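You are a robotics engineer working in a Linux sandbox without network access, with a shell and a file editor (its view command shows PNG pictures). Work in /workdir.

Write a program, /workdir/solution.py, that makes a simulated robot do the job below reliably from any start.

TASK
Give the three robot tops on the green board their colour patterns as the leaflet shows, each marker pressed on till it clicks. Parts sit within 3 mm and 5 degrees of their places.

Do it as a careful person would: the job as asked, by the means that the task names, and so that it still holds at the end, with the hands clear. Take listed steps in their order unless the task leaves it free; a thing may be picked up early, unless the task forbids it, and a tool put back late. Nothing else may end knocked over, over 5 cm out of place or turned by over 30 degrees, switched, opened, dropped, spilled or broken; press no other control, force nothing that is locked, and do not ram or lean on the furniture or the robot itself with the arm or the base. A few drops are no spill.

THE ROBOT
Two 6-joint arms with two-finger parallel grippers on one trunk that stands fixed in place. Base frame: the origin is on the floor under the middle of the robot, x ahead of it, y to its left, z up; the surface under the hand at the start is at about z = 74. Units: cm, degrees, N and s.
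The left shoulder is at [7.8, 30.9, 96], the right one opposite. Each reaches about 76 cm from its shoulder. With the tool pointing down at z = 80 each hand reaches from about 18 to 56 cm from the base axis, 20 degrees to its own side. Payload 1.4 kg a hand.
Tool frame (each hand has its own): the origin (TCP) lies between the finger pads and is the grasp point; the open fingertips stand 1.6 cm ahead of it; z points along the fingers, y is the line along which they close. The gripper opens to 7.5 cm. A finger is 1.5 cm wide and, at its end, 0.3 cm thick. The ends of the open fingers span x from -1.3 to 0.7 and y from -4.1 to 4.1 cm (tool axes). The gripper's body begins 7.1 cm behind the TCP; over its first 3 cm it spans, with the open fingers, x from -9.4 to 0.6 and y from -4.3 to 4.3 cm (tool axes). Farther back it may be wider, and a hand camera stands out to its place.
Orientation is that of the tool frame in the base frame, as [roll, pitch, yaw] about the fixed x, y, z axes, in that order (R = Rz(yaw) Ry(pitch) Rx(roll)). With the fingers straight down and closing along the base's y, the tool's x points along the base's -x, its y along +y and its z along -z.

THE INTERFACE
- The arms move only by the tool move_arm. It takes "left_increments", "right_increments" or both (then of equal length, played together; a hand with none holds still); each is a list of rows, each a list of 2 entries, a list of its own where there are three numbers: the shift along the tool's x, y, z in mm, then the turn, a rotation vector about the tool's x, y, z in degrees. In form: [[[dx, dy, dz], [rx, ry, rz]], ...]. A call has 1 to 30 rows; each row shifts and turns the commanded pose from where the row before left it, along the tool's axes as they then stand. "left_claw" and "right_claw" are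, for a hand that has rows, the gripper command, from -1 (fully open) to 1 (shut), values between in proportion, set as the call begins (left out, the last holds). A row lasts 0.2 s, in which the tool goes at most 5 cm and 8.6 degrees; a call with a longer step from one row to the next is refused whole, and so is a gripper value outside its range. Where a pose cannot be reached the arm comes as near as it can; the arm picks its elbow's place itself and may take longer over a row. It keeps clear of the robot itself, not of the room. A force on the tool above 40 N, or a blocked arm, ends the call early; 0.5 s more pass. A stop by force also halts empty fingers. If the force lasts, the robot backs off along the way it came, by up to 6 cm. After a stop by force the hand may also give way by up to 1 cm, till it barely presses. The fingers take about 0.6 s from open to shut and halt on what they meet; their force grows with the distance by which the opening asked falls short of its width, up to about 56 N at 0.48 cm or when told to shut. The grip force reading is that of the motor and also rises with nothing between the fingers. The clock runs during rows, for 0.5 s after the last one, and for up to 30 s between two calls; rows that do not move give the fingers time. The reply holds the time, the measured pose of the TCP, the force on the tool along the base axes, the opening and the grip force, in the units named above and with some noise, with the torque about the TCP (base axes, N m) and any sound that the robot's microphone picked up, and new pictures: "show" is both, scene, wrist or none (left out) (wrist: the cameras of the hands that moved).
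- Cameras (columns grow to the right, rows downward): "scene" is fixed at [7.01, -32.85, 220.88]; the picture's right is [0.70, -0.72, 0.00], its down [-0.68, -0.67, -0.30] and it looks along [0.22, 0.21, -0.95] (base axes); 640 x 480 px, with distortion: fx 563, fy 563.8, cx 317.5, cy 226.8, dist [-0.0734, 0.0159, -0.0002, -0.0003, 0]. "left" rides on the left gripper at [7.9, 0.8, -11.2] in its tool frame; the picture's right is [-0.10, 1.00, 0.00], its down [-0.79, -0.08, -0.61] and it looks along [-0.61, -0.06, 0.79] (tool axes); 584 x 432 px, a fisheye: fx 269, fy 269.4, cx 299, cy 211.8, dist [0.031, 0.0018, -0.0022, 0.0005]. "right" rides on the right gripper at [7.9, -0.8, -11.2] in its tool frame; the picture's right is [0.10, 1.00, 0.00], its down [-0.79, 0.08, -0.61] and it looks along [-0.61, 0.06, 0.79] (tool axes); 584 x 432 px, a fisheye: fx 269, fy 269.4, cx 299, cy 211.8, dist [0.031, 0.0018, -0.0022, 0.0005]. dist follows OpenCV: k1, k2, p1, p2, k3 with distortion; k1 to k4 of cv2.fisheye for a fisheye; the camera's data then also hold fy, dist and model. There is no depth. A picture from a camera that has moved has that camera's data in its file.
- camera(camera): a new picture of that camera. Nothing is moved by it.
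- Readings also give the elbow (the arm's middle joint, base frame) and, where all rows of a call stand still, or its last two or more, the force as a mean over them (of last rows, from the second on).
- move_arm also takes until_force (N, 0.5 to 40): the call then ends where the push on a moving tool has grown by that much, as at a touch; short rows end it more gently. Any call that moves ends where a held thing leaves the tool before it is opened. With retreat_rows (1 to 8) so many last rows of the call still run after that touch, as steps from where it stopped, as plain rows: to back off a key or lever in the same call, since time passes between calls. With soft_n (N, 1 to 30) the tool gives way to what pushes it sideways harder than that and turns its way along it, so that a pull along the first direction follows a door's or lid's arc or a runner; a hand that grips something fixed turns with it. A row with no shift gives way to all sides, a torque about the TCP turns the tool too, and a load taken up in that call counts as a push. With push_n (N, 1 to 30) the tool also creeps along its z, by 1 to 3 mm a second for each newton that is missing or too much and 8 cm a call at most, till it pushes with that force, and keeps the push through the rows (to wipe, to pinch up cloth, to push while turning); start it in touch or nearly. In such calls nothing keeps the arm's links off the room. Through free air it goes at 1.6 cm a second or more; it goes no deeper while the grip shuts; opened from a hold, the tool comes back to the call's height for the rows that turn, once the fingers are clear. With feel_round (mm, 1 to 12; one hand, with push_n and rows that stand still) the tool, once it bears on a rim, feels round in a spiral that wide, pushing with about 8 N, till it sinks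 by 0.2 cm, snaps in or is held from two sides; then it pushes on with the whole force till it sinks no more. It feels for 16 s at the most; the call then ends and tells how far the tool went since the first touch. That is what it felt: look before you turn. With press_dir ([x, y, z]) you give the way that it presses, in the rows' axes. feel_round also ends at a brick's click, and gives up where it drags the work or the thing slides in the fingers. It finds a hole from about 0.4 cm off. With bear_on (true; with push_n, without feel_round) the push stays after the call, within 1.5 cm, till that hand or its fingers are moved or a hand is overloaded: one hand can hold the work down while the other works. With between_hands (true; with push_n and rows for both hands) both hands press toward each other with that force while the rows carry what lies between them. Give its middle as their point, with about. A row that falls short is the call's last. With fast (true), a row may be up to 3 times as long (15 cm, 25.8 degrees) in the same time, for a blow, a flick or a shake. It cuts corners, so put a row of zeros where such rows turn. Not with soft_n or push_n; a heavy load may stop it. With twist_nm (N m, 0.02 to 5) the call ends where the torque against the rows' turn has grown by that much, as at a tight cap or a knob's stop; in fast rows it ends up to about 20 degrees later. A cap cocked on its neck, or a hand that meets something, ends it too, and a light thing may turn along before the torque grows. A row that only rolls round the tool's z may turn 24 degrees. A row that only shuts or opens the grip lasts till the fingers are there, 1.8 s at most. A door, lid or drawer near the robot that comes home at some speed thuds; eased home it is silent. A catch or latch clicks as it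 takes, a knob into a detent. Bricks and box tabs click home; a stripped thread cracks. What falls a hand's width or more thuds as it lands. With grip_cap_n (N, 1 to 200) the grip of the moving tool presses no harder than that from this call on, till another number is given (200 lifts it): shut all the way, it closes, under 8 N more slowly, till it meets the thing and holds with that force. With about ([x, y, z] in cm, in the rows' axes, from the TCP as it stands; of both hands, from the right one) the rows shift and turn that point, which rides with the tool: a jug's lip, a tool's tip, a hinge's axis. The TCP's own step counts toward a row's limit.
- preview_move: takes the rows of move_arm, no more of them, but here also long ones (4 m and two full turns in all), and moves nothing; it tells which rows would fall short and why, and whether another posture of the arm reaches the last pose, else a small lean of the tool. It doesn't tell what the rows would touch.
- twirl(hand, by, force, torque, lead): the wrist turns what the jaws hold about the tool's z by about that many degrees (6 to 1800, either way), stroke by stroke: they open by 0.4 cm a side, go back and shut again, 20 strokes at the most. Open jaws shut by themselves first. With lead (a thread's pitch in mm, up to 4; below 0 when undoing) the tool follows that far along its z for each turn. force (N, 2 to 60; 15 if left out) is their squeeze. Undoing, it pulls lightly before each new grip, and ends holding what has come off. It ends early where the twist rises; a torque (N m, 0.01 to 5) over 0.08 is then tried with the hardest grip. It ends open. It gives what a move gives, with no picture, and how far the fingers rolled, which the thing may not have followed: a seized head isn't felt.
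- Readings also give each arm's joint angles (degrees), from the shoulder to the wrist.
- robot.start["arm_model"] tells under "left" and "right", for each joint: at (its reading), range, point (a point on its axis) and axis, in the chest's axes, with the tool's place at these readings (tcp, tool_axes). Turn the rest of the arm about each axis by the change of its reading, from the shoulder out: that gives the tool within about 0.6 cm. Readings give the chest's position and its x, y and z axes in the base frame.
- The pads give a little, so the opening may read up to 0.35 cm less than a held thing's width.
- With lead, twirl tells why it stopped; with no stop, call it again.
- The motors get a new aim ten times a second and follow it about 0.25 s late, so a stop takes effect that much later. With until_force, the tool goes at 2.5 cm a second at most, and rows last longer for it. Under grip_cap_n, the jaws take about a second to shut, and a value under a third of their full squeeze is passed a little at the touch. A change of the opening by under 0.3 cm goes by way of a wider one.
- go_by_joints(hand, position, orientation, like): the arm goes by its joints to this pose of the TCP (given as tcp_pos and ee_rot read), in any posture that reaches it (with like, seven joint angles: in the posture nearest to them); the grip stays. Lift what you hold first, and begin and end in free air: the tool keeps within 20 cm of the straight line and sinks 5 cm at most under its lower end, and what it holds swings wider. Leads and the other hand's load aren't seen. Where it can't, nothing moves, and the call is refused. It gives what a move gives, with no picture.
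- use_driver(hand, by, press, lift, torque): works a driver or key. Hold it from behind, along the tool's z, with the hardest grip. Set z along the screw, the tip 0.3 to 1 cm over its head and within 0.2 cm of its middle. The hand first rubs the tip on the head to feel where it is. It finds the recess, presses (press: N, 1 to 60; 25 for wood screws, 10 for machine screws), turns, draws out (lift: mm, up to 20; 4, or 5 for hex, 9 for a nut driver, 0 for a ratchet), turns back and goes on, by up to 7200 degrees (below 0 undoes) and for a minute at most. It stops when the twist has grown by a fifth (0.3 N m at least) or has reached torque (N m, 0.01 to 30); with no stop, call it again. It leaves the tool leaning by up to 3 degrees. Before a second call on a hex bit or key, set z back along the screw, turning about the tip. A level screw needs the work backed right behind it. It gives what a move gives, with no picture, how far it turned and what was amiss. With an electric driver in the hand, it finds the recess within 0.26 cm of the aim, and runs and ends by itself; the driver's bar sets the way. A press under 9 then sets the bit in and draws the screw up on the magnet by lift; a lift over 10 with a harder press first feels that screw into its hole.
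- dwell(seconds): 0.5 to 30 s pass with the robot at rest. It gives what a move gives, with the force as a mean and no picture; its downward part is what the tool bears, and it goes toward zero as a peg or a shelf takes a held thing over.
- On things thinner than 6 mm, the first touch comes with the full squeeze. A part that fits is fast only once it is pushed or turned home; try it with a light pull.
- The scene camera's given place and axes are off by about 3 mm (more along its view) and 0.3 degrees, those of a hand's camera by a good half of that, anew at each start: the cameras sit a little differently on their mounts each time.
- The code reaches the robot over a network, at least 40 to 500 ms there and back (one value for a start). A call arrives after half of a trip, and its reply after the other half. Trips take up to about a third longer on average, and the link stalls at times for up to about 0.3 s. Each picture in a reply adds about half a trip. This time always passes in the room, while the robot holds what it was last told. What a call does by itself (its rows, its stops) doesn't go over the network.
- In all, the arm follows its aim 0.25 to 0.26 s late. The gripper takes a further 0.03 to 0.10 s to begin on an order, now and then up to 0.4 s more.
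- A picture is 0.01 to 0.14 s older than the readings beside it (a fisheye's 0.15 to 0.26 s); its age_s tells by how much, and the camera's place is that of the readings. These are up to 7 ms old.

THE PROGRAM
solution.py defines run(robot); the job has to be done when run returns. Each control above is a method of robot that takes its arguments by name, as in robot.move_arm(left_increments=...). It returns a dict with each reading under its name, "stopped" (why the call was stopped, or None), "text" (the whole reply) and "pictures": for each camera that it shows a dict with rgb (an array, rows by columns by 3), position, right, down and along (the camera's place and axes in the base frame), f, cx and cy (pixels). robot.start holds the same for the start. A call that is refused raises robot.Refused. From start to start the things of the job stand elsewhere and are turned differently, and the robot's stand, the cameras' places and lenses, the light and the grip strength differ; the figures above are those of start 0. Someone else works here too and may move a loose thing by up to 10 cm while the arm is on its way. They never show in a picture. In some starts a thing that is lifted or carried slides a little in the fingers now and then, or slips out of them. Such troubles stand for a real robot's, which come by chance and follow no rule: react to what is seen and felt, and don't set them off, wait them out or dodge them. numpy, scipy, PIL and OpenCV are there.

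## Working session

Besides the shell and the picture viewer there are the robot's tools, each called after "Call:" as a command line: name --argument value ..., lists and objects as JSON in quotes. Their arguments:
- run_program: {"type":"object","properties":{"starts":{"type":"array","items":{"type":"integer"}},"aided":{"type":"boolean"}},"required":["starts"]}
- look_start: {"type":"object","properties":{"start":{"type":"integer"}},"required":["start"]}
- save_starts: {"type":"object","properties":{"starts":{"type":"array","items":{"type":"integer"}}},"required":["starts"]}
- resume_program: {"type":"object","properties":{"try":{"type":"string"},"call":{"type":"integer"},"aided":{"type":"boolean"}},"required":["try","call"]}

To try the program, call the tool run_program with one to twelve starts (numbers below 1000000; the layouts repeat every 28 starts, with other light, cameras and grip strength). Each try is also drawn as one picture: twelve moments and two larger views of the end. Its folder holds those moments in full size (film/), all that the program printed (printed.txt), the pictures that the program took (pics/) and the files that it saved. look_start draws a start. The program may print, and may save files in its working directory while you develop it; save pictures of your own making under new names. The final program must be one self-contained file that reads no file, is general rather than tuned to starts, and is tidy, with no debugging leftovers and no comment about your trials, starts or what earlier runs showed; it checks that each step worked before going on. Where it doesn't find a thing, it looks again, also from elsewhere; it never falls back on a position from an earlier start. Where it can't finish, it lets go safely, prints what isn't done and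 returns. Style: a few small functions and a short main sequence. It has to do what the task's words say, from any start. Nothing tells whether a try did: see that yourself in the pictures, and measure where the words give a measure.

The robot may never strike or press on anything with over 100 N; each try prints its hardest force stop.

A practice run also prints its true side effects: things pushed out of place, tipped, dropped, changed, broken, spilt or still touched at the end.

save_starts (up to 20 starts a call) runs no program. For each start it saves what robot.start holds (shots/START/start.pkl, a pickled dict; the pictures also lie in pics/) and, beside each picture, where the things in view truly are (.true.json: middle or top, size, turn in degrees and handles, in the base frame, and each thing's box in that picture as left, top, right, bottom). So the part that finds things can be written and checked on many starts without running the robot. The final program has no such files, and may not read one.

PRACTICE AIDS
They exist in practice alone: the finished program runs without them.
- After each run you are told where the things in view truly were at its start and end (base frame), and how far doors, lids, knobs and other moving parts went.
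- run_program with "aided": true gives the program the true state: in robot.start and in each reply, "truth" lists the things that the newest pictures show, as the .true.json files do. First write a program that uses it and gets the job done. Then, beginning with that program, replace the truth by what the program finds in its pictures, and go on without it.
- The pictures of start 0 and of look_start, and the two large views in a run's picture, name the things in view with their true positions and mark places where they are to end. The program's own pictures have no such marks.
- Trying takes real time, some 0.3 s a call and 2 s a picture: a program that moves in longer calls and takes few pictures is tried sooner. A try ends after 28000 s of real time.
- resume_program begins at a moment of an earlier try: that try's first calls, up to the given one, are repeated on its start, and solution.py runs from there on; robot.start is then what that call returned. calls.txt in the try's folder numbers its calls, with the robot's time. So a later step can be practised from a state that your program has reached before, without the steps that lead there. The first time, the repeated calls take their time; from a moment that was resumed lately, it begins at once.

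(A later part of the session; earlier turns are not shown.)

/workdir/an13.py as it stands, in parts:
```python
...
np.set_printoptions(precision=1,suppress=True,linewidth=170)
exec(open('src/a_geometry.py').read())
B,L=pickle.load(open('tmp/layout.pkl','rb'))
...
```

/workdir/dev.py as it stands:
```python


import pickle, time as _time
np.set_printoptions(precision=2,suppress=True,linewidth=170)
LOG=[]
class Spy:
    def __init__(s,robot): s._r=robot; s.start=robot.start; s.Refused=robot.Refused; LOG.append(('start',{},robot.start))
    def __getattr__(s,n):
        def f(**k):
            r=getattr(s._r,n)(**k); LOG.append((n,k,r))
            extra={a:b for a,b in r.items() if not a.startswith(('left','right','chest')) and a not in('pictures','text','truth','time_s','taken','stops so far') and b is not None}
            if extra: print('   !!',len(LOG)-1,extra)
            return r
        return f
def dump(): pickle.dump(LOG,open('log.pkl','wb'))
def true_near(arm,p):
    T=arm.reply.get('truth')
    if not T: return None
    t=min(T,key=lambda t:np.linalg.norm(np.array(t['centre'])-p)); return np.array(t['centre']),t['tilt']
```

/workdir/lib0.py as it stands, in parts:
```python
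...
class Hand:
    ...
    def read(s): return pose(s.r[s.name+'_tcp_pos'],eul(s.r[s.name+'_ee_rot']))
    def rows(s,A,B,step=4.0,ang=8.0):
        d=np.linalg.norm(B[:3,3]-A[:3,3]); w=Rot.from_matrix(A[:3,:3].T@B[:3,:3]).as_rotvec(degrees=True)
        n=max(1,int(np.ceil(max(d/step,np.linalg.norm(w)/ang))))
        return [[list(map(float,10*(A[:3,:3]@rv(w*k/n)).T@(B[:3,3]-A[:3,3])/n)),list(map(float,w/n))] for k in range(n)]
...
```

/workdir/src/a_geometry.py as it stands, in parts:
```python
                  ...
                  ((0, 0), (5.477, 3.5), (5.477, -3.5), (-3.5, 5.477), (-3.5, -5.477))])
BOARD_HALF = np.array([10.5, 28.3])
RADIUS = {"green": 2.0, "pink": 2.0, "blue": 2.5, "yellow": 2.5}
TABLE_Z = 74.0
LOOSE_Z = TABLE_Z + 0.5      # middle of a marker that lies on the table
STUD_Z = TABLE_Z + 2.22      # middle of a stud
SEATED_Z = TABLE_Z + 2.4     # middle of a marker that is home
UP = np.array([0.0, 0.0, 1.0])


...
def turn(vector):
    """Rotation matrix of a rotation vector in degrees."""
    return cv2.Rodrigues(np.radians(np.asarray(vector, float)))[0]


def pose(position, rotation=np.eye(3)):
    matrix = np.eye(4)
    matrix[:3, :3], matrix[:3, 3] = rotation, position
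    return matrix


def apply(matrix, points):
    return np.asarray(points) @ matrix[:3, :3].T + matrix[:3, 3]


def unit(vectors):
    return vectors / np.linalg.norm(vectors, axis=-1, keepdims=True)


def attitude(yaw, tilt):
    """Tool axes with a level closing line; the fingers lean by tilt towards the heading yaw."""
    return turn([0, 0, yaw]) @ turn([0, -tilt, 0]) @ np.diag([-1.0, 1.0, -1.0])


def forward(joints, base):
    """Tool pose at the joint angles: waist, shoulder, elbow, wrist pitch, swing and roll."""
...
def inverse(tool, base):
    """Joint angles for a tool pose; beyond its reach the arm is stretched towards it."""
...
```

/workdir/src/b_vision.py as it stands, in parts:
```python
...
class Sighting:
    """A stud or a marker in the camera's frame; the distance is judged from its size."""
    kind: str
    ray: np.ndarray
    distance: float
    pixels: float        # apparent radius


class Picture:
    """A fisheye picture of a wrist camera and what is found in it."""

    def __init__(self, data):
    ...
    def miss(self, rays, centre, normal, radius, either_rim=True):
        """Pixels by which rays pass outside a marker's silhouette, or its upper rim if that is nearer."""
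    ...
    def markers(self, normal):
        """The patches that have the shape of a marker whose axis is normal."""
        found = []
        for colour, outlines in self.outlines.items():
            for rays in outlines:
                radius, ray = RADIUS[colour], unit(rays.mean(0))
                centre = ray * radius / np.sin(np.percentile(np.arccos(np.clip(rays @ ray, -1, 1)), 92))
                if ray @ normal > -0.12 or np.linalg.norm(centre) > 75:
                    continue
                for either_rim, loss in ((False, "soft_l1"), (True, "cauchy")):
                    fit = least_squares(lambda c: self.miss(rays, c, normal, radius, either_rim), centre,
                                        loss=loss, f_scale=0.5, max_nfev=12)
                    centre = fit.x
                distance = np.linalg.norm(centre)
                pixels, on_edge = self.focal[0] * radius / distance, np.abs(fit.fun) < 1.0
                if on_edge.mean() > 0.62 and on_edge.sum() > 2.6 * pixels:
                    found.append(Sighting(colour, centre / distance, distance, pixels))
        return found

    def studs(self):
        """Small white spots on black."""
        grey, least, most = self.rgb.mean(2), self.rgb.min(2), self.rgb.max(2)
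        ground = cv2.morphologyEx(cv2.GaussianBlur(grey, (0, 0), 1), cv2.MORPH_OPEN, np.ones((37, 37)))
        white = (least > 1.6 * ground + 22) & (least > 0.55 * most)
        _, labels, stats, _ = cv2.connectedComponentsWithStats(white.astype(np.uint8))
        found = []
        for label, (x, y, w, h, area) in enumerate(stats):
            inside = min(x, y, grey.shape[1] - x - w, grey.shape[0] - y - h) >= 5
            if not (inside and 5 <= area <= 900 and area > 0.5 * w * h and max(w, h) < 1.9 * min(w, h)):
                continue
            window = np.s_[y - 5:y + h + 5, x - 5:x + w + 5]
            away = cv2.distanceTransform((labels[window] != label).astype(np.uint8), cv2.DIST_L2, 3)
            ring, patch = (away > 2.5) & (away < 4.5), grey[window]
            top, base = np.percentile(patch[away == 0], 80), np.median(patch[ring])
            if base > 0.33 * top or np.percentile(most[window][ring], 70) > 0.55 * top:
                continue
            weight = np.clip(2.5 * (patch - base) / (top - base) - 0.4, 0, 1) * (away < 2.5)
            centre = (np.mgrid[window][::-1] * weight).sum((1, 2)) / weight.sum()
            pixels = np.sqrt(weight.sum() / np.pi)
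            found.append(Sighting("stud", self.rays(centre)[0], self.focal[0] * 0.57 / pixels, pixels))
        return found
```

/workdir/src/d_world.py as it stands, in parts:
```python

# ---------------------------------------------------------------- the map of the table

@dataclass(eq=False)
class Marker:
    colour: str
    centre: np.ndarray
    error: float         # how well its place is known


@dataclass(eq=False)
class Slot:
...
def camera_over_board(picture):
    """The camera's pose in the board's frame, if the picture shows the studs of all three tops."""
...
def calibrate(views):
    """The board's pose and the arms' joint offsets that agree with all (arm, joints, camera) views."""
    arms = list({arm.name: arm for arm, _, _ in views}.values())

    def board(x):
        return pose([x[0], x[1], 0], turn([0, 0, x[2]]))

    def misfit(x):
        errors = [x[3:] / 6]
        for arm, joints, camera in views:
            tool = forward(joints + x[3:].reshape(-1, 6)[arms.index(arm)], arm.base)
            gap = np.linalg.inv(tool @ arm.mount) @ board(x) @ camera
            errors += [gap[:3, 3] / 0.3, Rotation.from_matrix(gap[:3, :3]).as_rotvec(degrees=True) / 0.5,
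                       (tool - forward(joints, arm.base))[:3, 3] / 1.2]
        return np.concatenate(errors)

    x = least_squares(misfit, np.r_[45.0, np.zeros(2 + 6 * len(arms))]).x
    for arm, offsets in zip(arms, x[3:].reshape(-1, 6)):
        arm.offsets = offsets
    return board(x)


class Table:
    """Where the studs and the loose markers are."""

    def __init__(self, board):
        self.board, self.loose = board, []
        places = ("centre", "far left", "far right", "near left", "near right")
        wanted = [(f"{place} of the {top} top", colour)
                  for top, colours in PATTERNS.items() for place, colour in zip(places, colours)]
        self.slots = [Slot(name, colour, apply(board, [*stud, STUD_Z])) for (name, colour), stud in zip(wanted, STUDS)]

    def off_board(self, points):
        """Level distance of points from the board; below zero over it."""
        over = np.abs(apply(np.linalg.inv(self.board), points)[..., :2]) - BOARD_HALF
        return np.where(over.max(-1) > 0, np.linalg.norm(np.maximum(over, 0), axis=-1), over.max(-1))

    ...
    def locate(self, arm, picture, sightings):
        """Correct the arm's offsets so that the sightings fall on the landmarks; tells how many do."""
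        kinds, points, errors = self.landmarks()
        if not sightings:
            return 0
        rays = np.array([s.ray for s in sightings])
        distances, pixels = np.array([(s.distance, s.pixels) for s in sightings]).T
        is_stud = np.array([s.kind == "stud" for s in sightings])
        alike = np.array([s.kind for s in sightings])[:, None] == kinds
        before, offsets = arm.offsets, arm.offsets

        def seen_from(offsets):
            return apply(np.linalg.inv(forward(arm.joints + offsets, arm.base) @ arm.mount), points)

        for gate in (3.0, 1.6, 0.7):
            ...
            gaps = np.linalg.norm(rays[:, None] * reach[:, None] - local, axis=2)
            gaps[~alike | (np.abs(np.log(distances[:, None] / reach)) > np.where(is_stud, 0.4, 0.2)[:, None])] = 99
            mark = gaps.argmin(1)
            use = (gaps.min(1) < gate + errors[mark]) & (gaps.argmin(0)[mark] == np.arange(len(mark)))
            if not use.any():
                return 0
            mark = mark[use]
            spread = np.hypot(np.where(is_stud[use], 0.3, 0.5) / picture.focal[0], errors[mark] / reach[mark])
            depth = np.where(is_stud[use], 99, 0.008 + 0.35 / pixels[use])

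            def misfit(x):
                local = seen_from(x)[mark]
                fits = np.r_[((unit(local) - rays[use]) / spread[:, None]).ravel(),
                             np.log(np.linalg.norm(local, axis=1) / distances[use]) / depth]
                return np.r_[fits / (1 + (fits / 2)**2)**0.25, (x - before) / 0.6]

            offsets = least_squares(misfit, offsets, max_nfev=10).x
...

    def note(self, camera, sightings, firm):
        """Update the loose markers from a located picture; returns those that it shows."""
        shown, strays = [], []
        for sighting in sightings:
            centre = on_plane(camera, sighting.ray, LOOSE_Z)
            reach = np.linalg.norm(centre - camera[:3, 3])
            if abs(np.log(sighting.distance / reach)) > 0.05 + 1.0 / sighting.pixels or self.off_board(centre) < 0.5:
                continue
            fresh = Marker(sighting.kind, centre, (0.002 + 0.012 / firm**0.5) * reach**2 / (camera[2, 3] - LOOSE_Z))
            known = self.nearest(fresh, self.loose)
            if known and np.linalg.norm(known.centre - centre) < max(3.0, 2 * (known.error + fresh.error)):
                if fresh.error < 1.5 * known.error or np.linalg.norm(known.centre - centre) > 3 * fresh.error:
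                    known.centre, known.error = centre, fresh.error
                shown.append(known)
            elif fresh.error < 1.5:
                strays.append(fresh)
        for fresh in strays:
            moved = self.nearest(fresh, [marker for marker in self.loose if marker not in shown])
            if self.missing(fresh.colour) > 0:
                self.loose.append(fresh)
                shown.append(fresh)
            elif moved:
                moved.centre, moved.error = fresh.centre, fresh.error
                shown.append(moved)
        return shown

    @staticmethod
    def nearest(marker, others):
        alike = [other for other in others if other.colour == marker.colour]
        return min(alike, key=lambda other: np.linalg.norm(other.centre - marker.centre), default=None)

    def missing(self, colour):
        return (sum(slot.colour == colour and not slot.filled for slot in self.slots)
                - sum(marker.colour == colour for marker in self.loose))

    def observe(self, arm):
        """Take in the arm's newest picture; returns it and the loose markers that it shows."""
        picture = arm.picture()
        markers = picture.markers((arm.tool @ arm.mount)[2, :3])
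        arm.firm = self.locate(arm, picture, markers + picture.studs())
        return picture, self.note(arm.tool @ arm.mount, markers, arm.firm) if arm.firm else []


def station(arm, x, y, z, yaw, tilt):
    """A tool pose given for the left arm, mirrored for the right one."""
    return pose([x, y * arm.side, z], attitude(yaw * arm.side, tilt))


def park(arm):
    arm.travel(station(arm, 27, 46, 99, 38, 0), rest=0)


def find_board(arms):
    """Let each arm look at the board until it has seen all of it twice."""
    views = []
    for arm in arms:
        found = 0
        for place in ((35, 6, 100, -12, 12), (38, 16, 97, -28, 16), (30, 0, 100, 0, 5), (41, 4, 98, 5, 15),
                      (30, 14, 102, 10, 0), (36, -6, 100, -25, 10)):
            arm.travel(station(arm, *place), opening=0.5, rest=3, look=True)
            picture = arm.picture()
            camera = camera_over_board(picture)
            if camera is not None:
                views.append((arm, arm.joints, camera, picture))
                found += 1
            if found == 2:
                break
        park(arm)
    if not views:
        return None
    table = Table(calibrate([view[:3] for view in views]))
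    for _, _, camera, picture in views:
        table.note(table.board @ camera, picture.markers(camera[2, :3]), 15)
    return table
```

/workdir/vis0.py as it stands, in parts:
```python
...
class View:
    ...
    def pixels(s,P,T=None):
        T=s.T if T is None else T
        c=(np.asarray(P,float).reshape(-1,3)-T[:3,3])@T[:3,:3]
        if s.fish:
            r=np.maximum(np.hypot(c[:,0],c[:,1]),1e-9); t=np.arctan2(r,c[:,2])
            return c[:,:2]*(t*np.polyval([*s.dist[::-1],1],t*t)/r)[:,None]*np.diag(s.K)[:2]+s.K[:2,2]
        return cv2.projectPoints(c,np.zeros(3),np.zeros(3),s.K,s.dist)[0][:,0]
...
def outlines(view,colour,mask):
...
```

View /workdir/runs/009_start2/film.png

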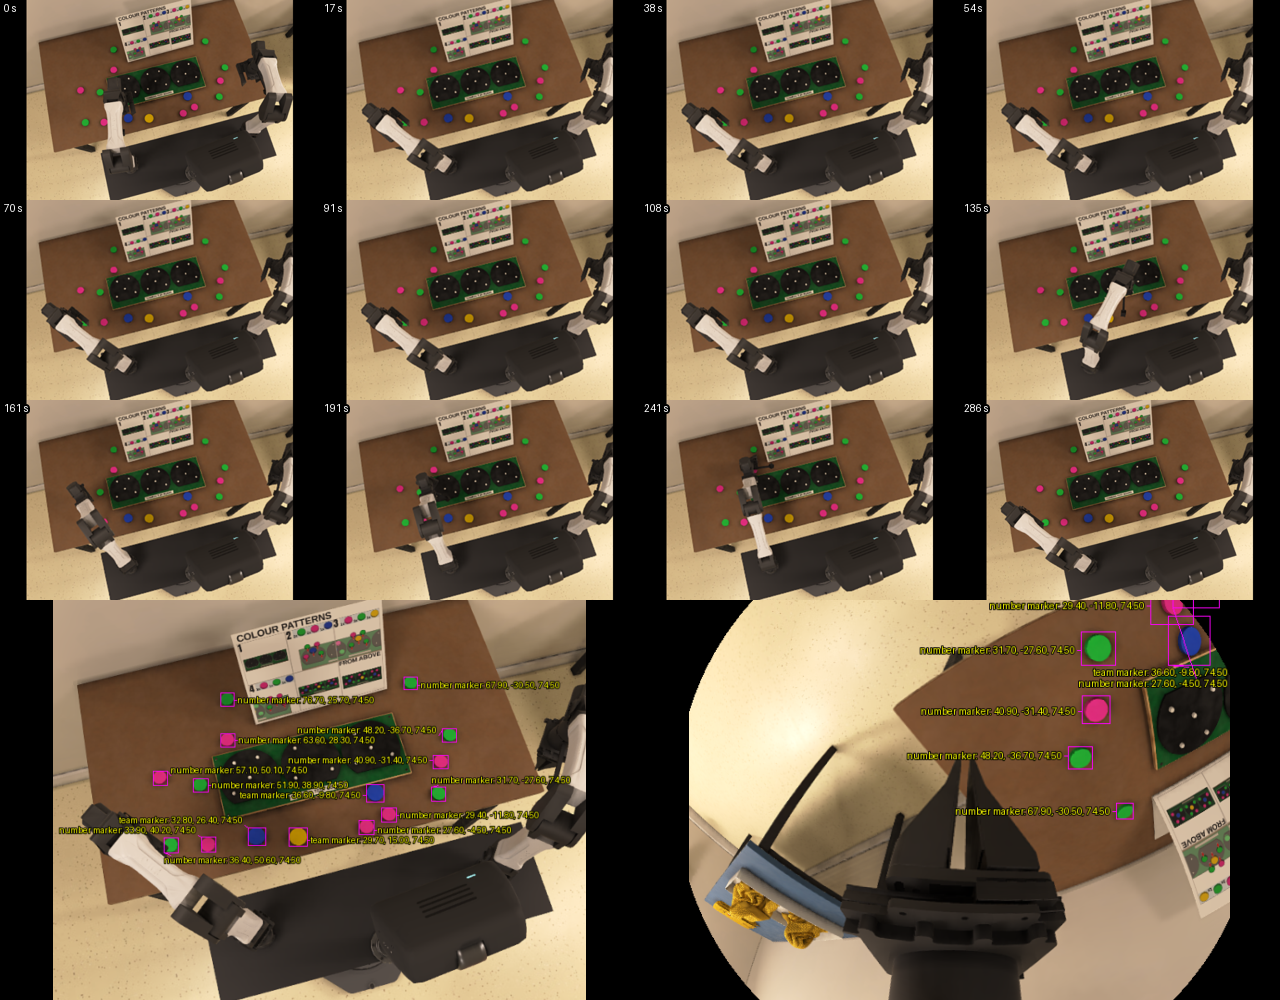

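```bash
cd /workdir && python - <<'E'
import re
a=open('src/a_geometry.py').read()
a=a.replace('BOARD_HALF = np.array([10.5, 28.3])','BOARD_HALF = np.array([10.0, 28.0])')
a=a.replace('''SEATED_Z = TABLE_Z + 2.4     # middle of a marker that is home
''','''SEATED_Z = TABLE_Z + 2.4     # middle of a marker that is home
PERCHED_Z = TABLE_Z + 3.0    # middle of a marker that stands on the tip of a stud
''')
open('src/a_geometry.py','w').write(a)
b=open('src/b_vision.py').read()
b=b.replace('if ray @ normal > -0.12 or','if ray @ normal > -0.06 or')
b=b.replace('''    def studs(self):''','''    def track(self, colour, centre, normal, axis):
        """Centre of a marker near the given one and its turn about axis; None if it isn't there."""
        radius, rays = RADIUS[colour], np.vstack([np.zeros((0, 3))] + self.outlines[colour])
        rays = rays[rays @ unit(centre) > np.cos(1.7 * radius / np.linalg.norm(centre))]
        if len(rays) < 60:
            return None
        x = np.r_[centre, 0.0]
        for either_rim, loss in ((False, "soft_l1"), (True, "cauchy")):
            fit = least_squares(lambda x: self.miss(rays, x[:3], turn(x[3] * axis) @ normal, radius, either_rim), x,
                                loss=loss, f_scale=0.5, x_scale=[1, 1, 1, 20], max_nfev=25)
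            x = fit.x
        return (x[:3], x[3]) if (np.abs(fit.fun) < 1.0).sum() > 90 else None

    def studs(self):''')
open('src/b_vision.py','w').write(b)
E
cat > src/c_arm.py <<'E'


# ---------------------------------------------------------------- the arm

LOW = np.array([-140.0, -85.0, 20.0, -85.0, 5.0, -115.0])       # usable joint ranges
HIGH = np.array([140.0, 115.0, 172.0, 86.0, 175.0, 115.0])
LAG = np.array([0.25, 1.25, 1.05, 0.9, 0.55, 0.55])             # by which friction holds a joint back
GIVE = np.array([0.3, 0.3, 0.3, 0.6, 0.6, 0.6])                 # scale from a joint's load to its yield
CARRY_Z = TABLE_Z + 8.0
STILL = [[0.0, 0.0, 0.0], [0.0, 0.0, 0.0]]


class Setback(Exception):
    """A step did not work; it is to be planned anew."""


@dataclass
class Held:
    """The marker between the fingers, in the tool's frame."""
    colour: str
    centre: np.ndarray
    normal: np.ndarray

    @property
    def tilt(self):
        """The tilt of the tool at which the marker is level."""
        return np.degrees(np.arctan2(-self.normal[0], -self.normal[2]))


class Arm:
    """One arm, steered in joint space. Its readings differ from the truth by offsets, and its
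    joints rest short of their command by a friction lag; both are learnt as it works."""

    def __init__(self, robot, name):
        self.robot, self.name = robot, name
        self.side = 1 if name == "left" else -1
        self.base = np.array([6.0, 30.0 * self.side, 96.0])
        self.offsets = self.trusted = np.zeros(6)
        self.lag = np.array([LAG, LAG])              # for falling and for rising joint angles
        self.scale = dict.fromkeys(RADIUS, 0.99)     # true distance of a marker over that judged by its size
        self.limit = 44.0                            # it swings round no farther ahead than this
        self.held, self.clicked, self.parked, self.in_step, self.fix = None, False, False, True, 0
        self.take(robot.start)
        self.command = self.reading
        self.mount = np.linalg.inv(self.reading) @ self.picture().pose

    def take(self, reply):
        self.reply = reply
        axes = Rotation.from_euler("xyz", reply[self.name + "_ee_rot"], degrees=True).as_matrix()
        self.reading = pose(reply[self.name + "_tcp_pos"], axes)
        self.joints = inverse(self.reading, self.base)
        self.width = reply[self.name + "_gripper_width"]
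        self.clicked |= "snap" in str(reply.get("heard")) or "click" in str(reply.get("heard"))

    def picture(self):
        return Picture(self.reply["pictures"][self.name])

    @property
    def tool(self):
        return forward(self.joints + self.offsets, self.base)

    @property
    def camera(self):
        return self.tool @ self.mount

    def joints_for(self, tool):
        return inverse(tool, self.base) - self.offsets

    def play(self, path, opening=None, rest=0, look=False):
        """Command a list of joint angles, a row for each (more where the step is too long)."""
        rows, options, self.parked = [], {}, False
        for joints in path:
            step = np.linalg.inv(self.command) @ forward(np.clip(joints, LOW - 2, HIGH + 2), self.base)
            spin = Rotation.from_matrix(step[:3, :3]).as_rotvec(degrees=True)
            parts = int(max(np.linalg.norm(step[:3, 3]) / 4.8, np.linalg.norm(spin) / 8.3)) + 1
            rows += [[(10 * step[:3, 3] @ turn(spin * k / parts) / parts).tolist(), (spin / parts).tolist()]
                     for k in range(parts)]
            self.command = self.command @ step
        rows += [STILL] * max(rest, 3 * look)
        if opening is not None:
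            options[self.name + "_claw"] = float(np.clip(1 - opening / 3.75, -1, 1))
        for first in range(0, len(rows), 30):
            if look and first + 30 >= len(rows):
                options["show"] = "wrist"
            self.take(self.robot.move_arm(**{self.name + "_increments": rows[first:first + 30]}, **options))
            if self.reply["stopped"]:
                self.command, self.in_step = self.reading, False
                raise Setback(self.reply["stopped"])

    def follow(self, tools, push=0.0, learn=False, **options):
        """Go through true tool poses, leading each joint by its lag; push is a force straight down."""
        aim, way, path = self.joints, np.zeros(6), []
        lead = np.clip(inverse(self.command, self.base) - self.joints, -self.lag[0], self.lag[1])
        levers = np.array([forward(aim + step, self.base)[2, 3] for step in np.eye(6)]) - self.reading[2, 3]
        for tool in tools:
            step = self.joints_for(tool) - aim
            moves = np.abs(step) > 0.05
            way, aim = np.where(moves, np.sign(step), way), aim + step * moves
            path.append(aim + np.select([way > 0, way < 0], [self.lag[1], -self.lag[0]], 0.6 * lead)
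                        - push * GIVE * levers)
        self.play(path, **options)
        if learn:
            short = way * (aim - self.joints)
            self.lag = np.clip(self.lag + 0.5 * short * [way < 0, way > 0], 0.2 * LAG, 1.9 * LAG)

    def shift(self, goal, stride=0.5, **options):
        """Go straight to a true tool pose nearby, about a stride to a row."""
        start = self.tool
        spin = Rotation.from_matrix(goal[:3, :3] @ start[:3, :3].T).as_rotvec(degrees=True)
        way = goal[:3, 3] - start[:3, 3]
        count = int(max(np.linalg.norm(way) / stride, np.linalg.norm(spin) / 4)) + 1
        parts = np.sin(np.arange(1, count + 1) / count * np.pi / 2)
        self.follow([pose(start[:3, 3] + t * way, turn(t * spin) @ start[:3, :3]) for t in parts], **options)

    def rise(self, height, **options):
        self.shift(pose(height * UP) @ self.tool, stride=1.0, **options)

    def polar(self, tool):
        """A pose as bearing and distance from the shoulder, height, heading and tilt."""
        x, y = tool[:2, 3] - self.base[:2]
        yaw = np.degrees(np.arctan2(-tool[0, 1], tool[1, 1]))
        bearing = np.degrees(np.arctan2(y, x))
        tilt = np.degrees(np.arctan2(-tool[2, 0], -tool[2, 2]))
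        return np.array([bearing, np.hypot(x, y), tool[2, 3], (yaw - bearing + 180) % 360 - 180, tilt])

    def travel(self, goal, **options):
        """Rise, draw back from the leaflet, swing round, reach out and come down to a true tool pose."""
        if not self.in_step:
            self.regain_command()
        self.offsets = self.trusted
        start, end = self.polar(self.tool), self.polar(goal)
        corners = np.array([start] * 3 + [end] * 3)
        corners[1:5, 2] = np.maximum(corners[1:5, 2], CARRY_Z)
        if abs(end[0] - start[0]) > 3:
            nearest_ahead = np.radians(np.clip(0, *sorted((start[0], end[0]))))
            corners[2:4, 1] = np.minimum(corners[2:4, 1], (self.limit - self.base[0]) / np.cos(nearest_ahead))
        tools = []
        for a, b in zip(corners, corners[1:]):
            change = np.abs(b - a)
            count = np.ceil(max(np.radians(change[0]) * max(a[1], b[1]) / 3.2, change[1] / 3.2, change[2] / 2.0,
                                (change[0] + change[3]) / 7.5, change[4] / 5))
            for bearing, distance, z, heading, tilt in np.linspace(a, b, int(count) + 1)[1:]:
                x, y, _ = self.base + turn([0, 0, bearing]) @ [distance, 0, 0]
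                tools.append(pose([x, y, z], attitude(bearing + heading, tilt)))
        self.follow(tools, **options)

    def regain_command(self):
        """After a stop the commanded pose is only roughly known: set it anew, in free air."""
        self.rise(max(CARRY_Z + 3 - self.tool[2, 3], 0.5), rest=2)
        reply, self.command, self.in_step = self.reply, self.reading, True
        self.take(self.robot.go_by_joints(hand=self.name, position=reply[self.name + "_tcp_pos"],
                                          orientation=reply[self.name + "_ee_rot"],
                                          like=reply[self.name + "_joint angles"]))

    def watch_held(self, picture):
        """Measure the held marker anew, since it may have slid or turned in the fingers."""
        held, to_camera = self.held, np.linalg.inv(self.mount)
        scale = self.scale[held.colour]
        fit = picture.track(held.colour, apply(to_camera, held.centre) / scale, to_camera[:3, :3] @ held.normal,
                            to_camera[:3, 1])
        if fit:
            held.centre = apply(self.mount, fit[0] * scale)
            if abs(fit[1]) > 3:
                held.normal = turn([0, fit[1], 0]) @ held.normal

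    def held_rests_at(self, z, trust):
        """The held marker's height is known, which tells how far it is from the camera."""
        eye, centre = self.camera[:3, 3], apply(self.tool, self.held.centre)
        ratio = 1 + trust * np.clip((z - eye[2]) / (centre[2] - eye[2]) - 1, -0.03, 0.03)
        self.scale[self.held.colour] = np.clip(self.scale[self.held.colour] * ratio, 0.96, 1.025)
        self.held.centre = apply(np.linalg.inv(self.tool), eye + ratio * (centre - eye))
E
python - <<'E'
d=open('/workdir/src/d_world.py').read()
i=d.index('    def note(self'); j=d.index('    @staticmethod')
d=d[:i]+'''    def lying(self, camera, sighting, fix):
        """The loose marker that a sighting stands for; None if no marker can lie there."""
        eye, ray = camera[:3, 3], camera[:3, :3] @ sighting.ray
        reach = (LOOSE_Z - eye[2]) / min(ray[2], -1e-3)
        errors = np.array([(0.002 + 0.012 / max(fix, 0.5)**0.5) * reach / abs(ray[2]), sighting.error])
        on_table = abs(sighting.distance - reach) < max(2 * np.hypot(*errors), 3 * sighting.error)
        if on_table and self.off_board(eye + reach * ray) > 1.0:
            centre = eye + ray * np.average([reach, sighting.distance], weights=errors**-2)
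            in_reach = np.hypot(centre[0] - 6, abs(centre[1]) - 30) < 75
            return Marker(sighting.kind, centre, (errors**-2).sum()**-0.5) if in_reach else None
        centre = eye + sighting.distance * ray
        seated = any(slot.filled and np.linalg.norm(slot.seat - centre) < 2 + 2 * sighting.error for slot in self.slots)
        on_board = self.off_board(centre) < 2.5 and abs(centre[2] - SEATED_Z) < 1.5 + sighting.error
        return Marker(sighting.kind, centre, sighting.error) if on_board and not seated else None

    def note(self, camera, sightings, fix):
        """Update the loose markers from a located picture; returns those that it shows."""
        shown, strays = [], []
        for fresh in filter(None, (self.lying(camera, sighting, fix) for sighting in sightings)):
            known = self.nearest(fresh, self.loose)
            gap = np.linalg.norm(known.centre - fresh.centre) if known else np.inf
            if known and gap < max(3.0, 2 * (known.error + fresh.error)):
                if fresh.error < max(1.5 * known.error, 0.35) or gap > 3 * fresh.error:
                    known.centre, known.error = fresh.centre, fresh.error
                shown.append(known)
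            elif fresh.error < 2.0:
                strays.append(fresh)
        for fresh in sorted(strays, key=lambda marker: marker.error):
            moved = self.nearest(fresh, [marker for marker in self.loose if marker not in shown])
            if self.missing(fresh.colour) > 0:
                self.loose.append(fresh)
                shown.append(fresh)
            elif moved and np.linalg.norm(moved.centre - fresh.centre) < 12:
                moved.centre, moved.error = fresh.centre, fresh.error
                shown.append(moved)
        return shown

'''+d[j:]
i=d.index('    def missing(self'); j=d.index('def station(')
d=d[:i]+'''    def missing(self, colour):
        """How many markers of a colour are not accounted for."""
        held = [arm.held for arm in self.arms if arm.held]
        return (sum(slot.colour == colour and not slot.filled for slot in self.slots)
                - sum(marker.colour == colour for marker in self.loose + held))

    def observe(self, arm):
        """Take in the arm's newest picture; returns the loose markers that it shows."""
        picture = arm.picture()
        markers = picture.markers(arm.camera[2, :3])
        if arm.held:
            arm.watch_held(picture)
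            markers = [s for s in markers if np.linalg.norm(apply(arm.mount, s.ray * s.distance) - arm.held.centre) > 2.5]
        arm.fix = self.locate(arm, picture, markers + picture.studs())
        if arm.fix >= 8:
            arm.trusted = arm.offsets
        return self.note(arm.camera, markers, arm.fix)


'''+d[j:]
d=d.replace('''    def __init__(self, board):
        self.board, self.loose = board, []''','''    def __init__(self, board, arms):
        self.board, self.arms, self.loose = board, arms, []''')
d=d.replace('''        arm.offsets = offsets
    return board(x)''','''        arm.offsets = arm.trusted = offsets
    return board(x)''')
d=d.replace('''        distances, pixels = np.array([(s.distance, s.pixels) for s in sightings]).T''','''        distances, doubts = np.array([(s.distance, s.error / s.distance) for s in sightings]).T''')
d=d.replace('0.008 + 0.35 / pixels[use]','doubts[use]')
i=d.index('def park(')
d=d[:i]+'''def park(arm):
    if not arm.parked:
        arm.travel(station(arm, 27, 46, 99, 38, 0))
        arm.parked = True


def call_up(arms, arm):
    """Make room for an arm to work."""
    for other in arms:
        if other is not arm:
            park(other)


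def find_board(arms):
    """Let each arm look at the board until it has seen all of it twice."""
    views = []
    for arm in arms:
        call_up(arms, arm)
        for place in BOARD_STATIONS:
            arm.travel(station(arm, *place), opening=0.5, look=True)
            picture = arm.picture()
            camera = camera_over_board(picture)
            if camera is not None:
                views.append((arm, arm.joints, camera, picture))
            if sum(view[0] is arm for view in views) == 2:
                break
    if not views:
        raise Setback("the board was not found")
    table = Table(calibrate([view[:3] for view in views]), arms)
    for arm in arms:
        arm.limit = table.board[0, 3] + 8
    for _, _, camera, picture in views:
        table.note(table.board @ camera, picture.markers(camera[2, :3]), 15)
    return table


def search(table):
    """Look over the table from changing places until all markers are accounted for."""
    for arm, place in product(table.arms[::-1], SEARCH_STATIONS):
        if not any(table.missing(colour) > 0 for colour in RADIUS):
            return
        call_up(table.arms, arm)
        arm.travel(station(arm, *(place + CHANCE.uniform(-1, 1, 5) * [3, 4, 2, 12, 4])), opening=0.5, look=True)
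        table.observe(arm)
'''
d=d.replace('''# ---------------------------------------------------------------- the map of the table
''','''# ---------------------------------------------------------------- the map of the table

# Places to look from (x, y, z, yaw, tilt), for the left arm.
BOARD_STATIONS = ((35, 6, 100, -12, 12), (38, 16, 97, -28, 16), (30, 0, 100, 0, 5),
                  (41, 4, 98, 5, 15), (30, 14, 102, 10, 0), (36, -6, 100, -25, 10))
SEARCH_STATIONS = ((28, 12, 97, -10, -5), (42, 12, 95, -10, 18), (45, 36, 96, 0, 26), (29, 42, 99, 10, 0))
CHANCE = np.random.default_rng(0)

''')
open('/workdir/src/d_world.py','w').write(d)
b=open('/workdir/src/b_vision.py').read()
b=b.replace('''    pixels: float        # apparent radius
''','''    pixels: float        # apparent radius

    @property
    def error(self):
        return self.distance * (0.008 + 0.35 / self.pixels)
''')
open('/workdir/src/b_vision.py','w').write(b)
E
cat > src/e_plan.py <<'E'


# ---------------------------------------------------------------- choosing arm and grip

TILTS = (-15, -5, 5, 12, 20, 25, 30, 35, 40, 45, 49, 52, 54)
STEEPEST_PLACING = 30
HEADINGS = np.arange(-90, 91, 10)
TIP_CORNERS = np.array([[0.7, 0, 1.6], [-0.8, 0, 1.6]])
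# Balls round the camera, the ends of the finger rail, the gripper's body and the wrist motor.
HULL = np.array([[8.5, 0, -12, 1.6], [-0.5, 4.8, -8, 1.6], [-0.5, -4.8, -8, 1.6], [-7.5, 0, -8, 3], [-11.5, 0, -16.6, 3.5]])
# Where a marker may be laid down, in the board's frame: before the board and beside it.
SPOTS = np.array([(x, y, LOOSE_Z) for x, y in [*product((-14.5, -19), range(-36, 37, 4)),
                                               *product((-8, 0, 8), (-39, -33, 33, 39))]])


def grip_point(tilt):
    """Where in the tool's frame a marker's middle is when the fingertips just clear its ground."""
    axes = attitude(0, tilt)
    point = axes @ [np.clip(tilt / 30, -1, 1) * 0.45 - 0.05, 0, 1.6] + [0.2 * max(tilt - 48, 0), 0, 0]
    point[2] = (TIP_CORNERS @ axes.T)[:, 2].min() + 0.3
    return axes.T @ point


def placed(axes, point, target):
    """The tool pose that brings a point of the tool to the target."""
    return pose(target - axes @ point, axes)


def hand_room(table, tool):
    """Least distance of the hand's bulk from table, board, the robot's stand and the leaflet."""
    balls = apply(tool, HULL[:, :3])
    x, y, z = balls.T
    foot = max(table.board[0, 3] + 13, tool[0, 3] + 4)
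    gaps = (z - TABLE_Z + 0.8, np.maximum(table.off_board(balls), z - PERCHED_Z) + 0.8,
            np.max([x - 16.2, z - 86.2, np.abs(y) - 46], axis=0), np.hypot(x - 6, np.abs(y) - 30) - 5,
            0.87 * (foot - x) + 0.49 * (z - TABLE_Z))
    return (np.min(gaps, axis=0) - HULL[:, 3]).min()


def finger_room(table, axes, target, radius):
    """Least distance of the open fingers from what lies round the target."""
    ahead = np.cross(axes[:, 1], UP)
    tips = np.array([target + side * (radius + 1.2) * axes[:, 1] + along * ahead
                     for side, along in product((-1, 1), (-0.7, 0.7))])
    things = [(marker.centre, RADIUS[marker.colour]) for marker in table.loose]
    things += [(slot.seat, RADIUS[slot.colour] if slot.filled else 0.5) for slot in table.slots]
    centres, sizes = (np.array(column) for column in zip(*things))
    others = np.linalg.norm((centres - target)[:, :2], axis=1) > 1.0
    gaps = np.linalg.norm(tips[:, None, :2] - centres[others, :2], axis=2) - sizes[others]
    edge = table.off_board(tips).min() if table.off_board(target) > 0 else np.inf
    return min(gaps.min(), edge) - 0.3


def best_attitude(table, arm, target, tilt, radius, caprice=0.0):
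    """Cost and tool axes of the best way to have a marker at the target; the cost is infinite if none is."""
    bearing = np.degrees(np.arctan2(*(target - arm.base)[1::-1]))
    best, point = (np.inf, None), grip_point(tilt)
    for heading in sorted(HEADINGS, key=abs):
        cost = ((tilt - 10) / 12)**2 + (heading / 40)**2
        if cost > best[0] or target[1] * arm.side < -24:
            break
        axes = attitude(bearing + heading, tilt)
        tool = placed(axes, point, target)
        joints = arm.joints_for(tool)
        slack = min((joints - LOW).min(), (HIGH - joints).min())
        if slack > 0:
            rooms = np.array([slack / 25, hand_room(table, tool) / 2.5, finger_room(table, axes, target, radius) / 1.2])
            cost += np.maximum(1 - rooms, 0)**2 @ [10, 8, 6] + caprice * CHANCE.uniform()
            if rooms[1] > -0.2 and rooms[2] > -0.8 and cost < best[0]:
                best = cost, axes
    return best


def direct_ways(table, source, slot, caprice=0.0):
    """All (cost, arm, tilt) by which a marker can go from the source to the slot in one grip."""
    ways = [(sum(best_attitude(table, arm, target, tilt, RADIUS[slot.colour], caprice)[0] for target in (source, slot.seat)),
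             arm, tilt) for arm, tilt in product(table.arms, TILTS) if tilt <= STEEPEST_PLACING]
    return [way for way in ways if way[0] < 24]


def choose_grip(table, marker, slot, caprice):
    """The arm and tilt to take a marker with, and whether it can then go straight to the slot."""
    direct = direct_ways(table, marker.centre, slot, caprice) if slot else []
    ways = direct or [(best_attitude(table, arm, marker.centre, tilt, RADIUS[marker.colour], caprice)[0], arm, tilt)
                      for arm, tilt in product(table.arms, TILTS)]
    cost, arm, tilt = min(ways, key=lambda way: way[0])
    if cost == np.inf:
        marker.spurned += 1
        raise Setback(f"a {marker.colour} marker is out of reach")
    return arm, tilt, bool(direct)


def choose_spot(table, arm, slot):
    """A free place on the table for the held marker, handy for the slot, and the tool axes there."""
    radius, ways = RADIUS[arm.held.colour], []
    level = min(TILTS, key=lambda tilt: abs(tilt - arm.held.tilt))
    tilts = [tilt for tilt in TILTS if abs(tilt - level) <= 24 and tilt <= STEEPEST_PLACING]
    for spot in apply(table.board, SPOTS):
        if all(np.linalg.norm(marker.centre - spot) > radius + RADIUS[marker.colour] + 1.5 for marker in table.loose):
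            cost, axes = min(((cost + abs(tilt - level) / 5, axes) for tilt in tilts
                              for cost, axes in [best_attitude(table, arm, spot, tilt, radius)]), key=lambda way: way[0])
            if cost < np.inf:
                onward = [way[0] for way in direct_ways(table, spot, slot)] if slot else [0]
                ways.append((cost + min(onward, default=40 + abs(spot[1]) / 2) + np.linalg.norm(spot - arm.tool[:3, 3]) / 20,
                             spot, axes))
    if not ways:
        raise Setback("there is no free place on the table")
    return min(ways, key=lambda way: way[0])[1:]
E
cat > src/f_work.py <<'E'


# ---------------------------------------------------------------- handling a marker

def look_after(table, arm):
    """Take in the newest picture and make sure that the fingers still hold their marker."""
    if abs(arm.width - 2 * RADIUS[arm.held.colour] + 0.1) > 0.45:
        arm.held = None
        raise Setback("the marker is not between the fingers")
    table.observe(arm)


def pick(table, arm, marker, tilt, caprice):
    """Come down round a loose marker, correcting by pictures on the way, and grip it."""
    radius, point, planned = RADIUS[marker.colour], grip_point(tilt), marker.centre
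    axes = best_attitude(table, arm, planned, tilt, radius, caprice)[1]
    arm.travel(placed(axes, point, planned + 3.5 * UP), opening=2 * radius + 1.8, look=True)
    if marker not in table.observe(arm):
        table.loose.remove(marker)
        raise Setback(f"a {marker.colour} marker is not where it was")
    for height, tolerance in ((1.4, 0.5), (0.0, 0.25)):
        for _ in range(3):
            if np.linalg.norm(marker.centre - planned) > 2.0:
                raise Setback(f"a {marker.colour} marker lies elsewhere than planned")
            arm.shift(placed(axes, point, marker.centre + height * UP), look=True, learn=height > 0)
            table.observe(arm)
            if np.abs(apply(arm.tool, point) - marker.centre - height * UP).max() < tolerance:
                break
    table.loose.remove(marker)
    centre = apply(np.linalg.inv(arm.tool), marker.centre) * [1, 0, 1]
    arm.held = Held(marker.colour, centre, arm.tool[2, :3])
    arm.play([], opening=0, rest=6, look=True)
    look_after(table, arm)
    if arm.fix >= 6 and tilt <= STEEPEST_PLACING and table.off_board(marker.centre) > radius:
        arm.held_rests_at(LOOSE_Z, 0.3)


def bring(table, arm, axes, target, move=Arm.shift, **options):
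    """Move the held marker's middle to the target; returns how far off it is then seen."""
    move(arm, placed(axes, arm.held.centre, target), look=True, **options)
    look_after(table, arm)
    return apply(arm.tool, arm.held.centre) - target


def let_go(table, arm):
    """Ease off, open the fingers and rise; returns the marker if it is then seen."""
    marker = Marker(arm.held.colour, apply(arm.tool, arm.held.centre), 1.0)
    arm.follow([arm.tool], rest=1)
    arm.held = None
    table.loose.append(marker)
    arm.play([], opening=2 * RADIUS[marker.colour] + 1.2, rest=3)
    arm.rise(4.0, look=True)
    if marker in table.observe(arm):
        return marker
    table.loose.remove(marker)
    return None


def set_down(table, arm, slot):
    """Lay the held marker on a free place of the table."""
    spot, axes = choose_spot(table, arm, slot)
    bring(table, arm, axes, spot + 4.0 * UP, Arm.travel)
    radius = RADIUS[arm.held.colour]
    if any(np.linalg.norm(marker.centre - spot) < radius + RADIUS[marker.colour] + 0.5 for marker in table.loose):
        raise Setback("the chosen place is taken")
    rim = radius * np.linalg.norm((axes @ arm.held.normal)[:2])
    tips = -((TIP_CORNERS - arm.held.centre) @ axes[2]).min() - 0.5
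    arm.shift(placed(axes, arm.held.centre, spot + max(rim, tips) * UP), rest=2)
    let_go(table, arm)


def find_hole(table, arm, slot, axes):
    """Lower the held marker until the stud is in its hole, sliding it over the stud's tip if need be."""
    for attempt in range(5):
        for _ in range(3):
            if np.hypot(*bring(table, arm, axes, slot.seat + 1.2 * UP, learn=True)[:2]) < 0.1:
                break
        arm.shift(placed(axes, arm.held.centre, slot.seat + 0.15 * UP), stride=0.3, rest=1)
        goal = arm.tool
        for _ in range(3):
            arm.shift(goal, stride=0.1, push=3.5, look=True)
            look_after(table, arm)
            if arm.clicked or apply(arm.tool, arm.held.centre)[2] < SEATED_Z + 0.35:
                return
            arm.held_rests_at(PERCHED_Z, 0.6)
            way = (slot.seat - apply(arm.tool, arm.held.centre) + CHANCE.normal(0, 0.02 + 0.03 * attempt, 3)) * [1, 1, 0]
            goal = pose(way + 0.2 * unit(way)) @ arm.tool
    raise Setback(f"the hole was not found at the {slot.name}")


def press(arm, look=False):
    """Push straight down, harder and harder, until a click is heard."""
    for force in (8, 13, 19):
        if not arm.clicked:
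            arm.follow([arm.tool], push=force, rest=3, look=look)


def press_from_above(table, arm, slot, axes):
    """Press a marker that has dropped onto its stud with the shut fingertips."""
    tip = min(TIP_CORNERS, key=lambda corner: corner @ axes[2])
    for height in (3.0, 1.2):
        arm.shift(placed(axes, tip, slot.seat + height * UP), opening=0, rest=4, look=True)
        table.observe(arm)
    arm.shift(placed(axes, tip, slot.seat + 0.3 * UP), stride=0.3, rest=1)
    press(arm)
    arm.rise(4.0)


def fit(table, arm, slot):
    """Put the held marker on the slot's stud and press it until it clicks."""
    radius, tilt = RADIUS[slot.colour], arm.held.tilt
    axes = best_attitude(table, arm, slot.seat, tilt, radius)[1]
    if axes is None:
        raise Setback(f"the {slot.name} is out of reach in this grip")
    bring(table, arm, axes, slot.seat + 3.0 * UP, Arm.travel)
    if arm.fix < 4 or abs(arm.held.tilt - tilt) > 3:
        raise Setback("the studs are not seen or the marker has turned in the fingers")
    arm.clicked = False
    find_hole(table, arm, slot, axes)
    press(arm, look=True)
    look_after(table, arm)
    if arm.clicked:
        arm.held_rests_at(SEATED_Z, 0.7)
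    elif np.linalg.norm(apply(arm.tool, arm.held.centre) - slot.seat) > 0.45:
        raise Setback(f"the marker does not go down at the {slot.name}")
    marker = let_go(table, arm)
    if marker and not arm.clicked and np.linalg.norm(marker.centre - slot.seat) < 0.5:
        press_from_above(table, arm, slot, axes)
    if not arm.clicked:
        raise Setback(f"no click was heard at the {slot.name}")
    slot.filled = True
    table.loose = [other for other in table.loose if other is not marker]


# ---------------------------------------------------------------- the job

def work_on(table, slot, caprice):
    """Take one step towards filling the slot: clear the board, look for a marker, or move one."""
    for arm in table.arms:
        if arm.held:
            return set_down(table, arm, slot if arm.held.colour == slot.colour else None)
    if any(table.missing(colour) > 0 for colour in RADIUS):
        search(table)
    strays = [marker for marker in table.loose if table.off_board(marker.centre) < 0 and marker.spurned < 3]
    markers = strays or [marker for marker in table.loose if marker.colour == slot.colour]
    if not markers:
        raise Setback(f"no {slot.colour} marker is found")
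    marker = max(markers, key=lambda marker: marker.centre[1] - 100 * marker.spurned)
    arm, tilt, direct = choose_grip(table, marker, None if strays else slot, caprice)
    call_up(table.arms, arm)
    pick(table, arm, marker, tilt, caprice)
    return fit(table, arm, slot) if direct else None


def fill(table, slot):
    setbacks = 0
    for _ in range(24):
        try:
            work_on(table, slot, caprice=min(2 * setbacks, 8))
        except Setback as setback:
            setbacks += 1
            print(f"Trying again: {setback}.")
        if slot.filled or setbacks > 10:
            return


def run(robot):
    arms = [Arm(robot, "left"), Arm(robot, "right")]
    table = find_board(arms)
    for slot in table.slots:
        fill(table, slot)
    for arm in arms:
        park(arm)
    for slot in table.slots:
        if not slot.filled:
            print(f"Not done: the {slot.colour} marker at the {slot.name}.")
E
sed -i 's/    error: float         # how well its place is known/    error: float         # how well its place is known\n    spurned: int = 0     # how often no grip was found for it/' src/d_world.py
cat > build.sh <<'E'
#!/bin/sh
cd /workdir
cat src/a_geometry.py src/b_vision.py src/c_arm.py src/d_world.py src/e_plan.py src/f_work.py > core.py
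if [ "$1" = final ]; then cp core.py solution.py; else cat core.py dev.py > solution.py; fi
python -c "import solution"
E
chmod +x build.sh; cp dev.py dev_old.py; ./build.sh final; wc -l solution.py
```

```text
941 solution.py
```

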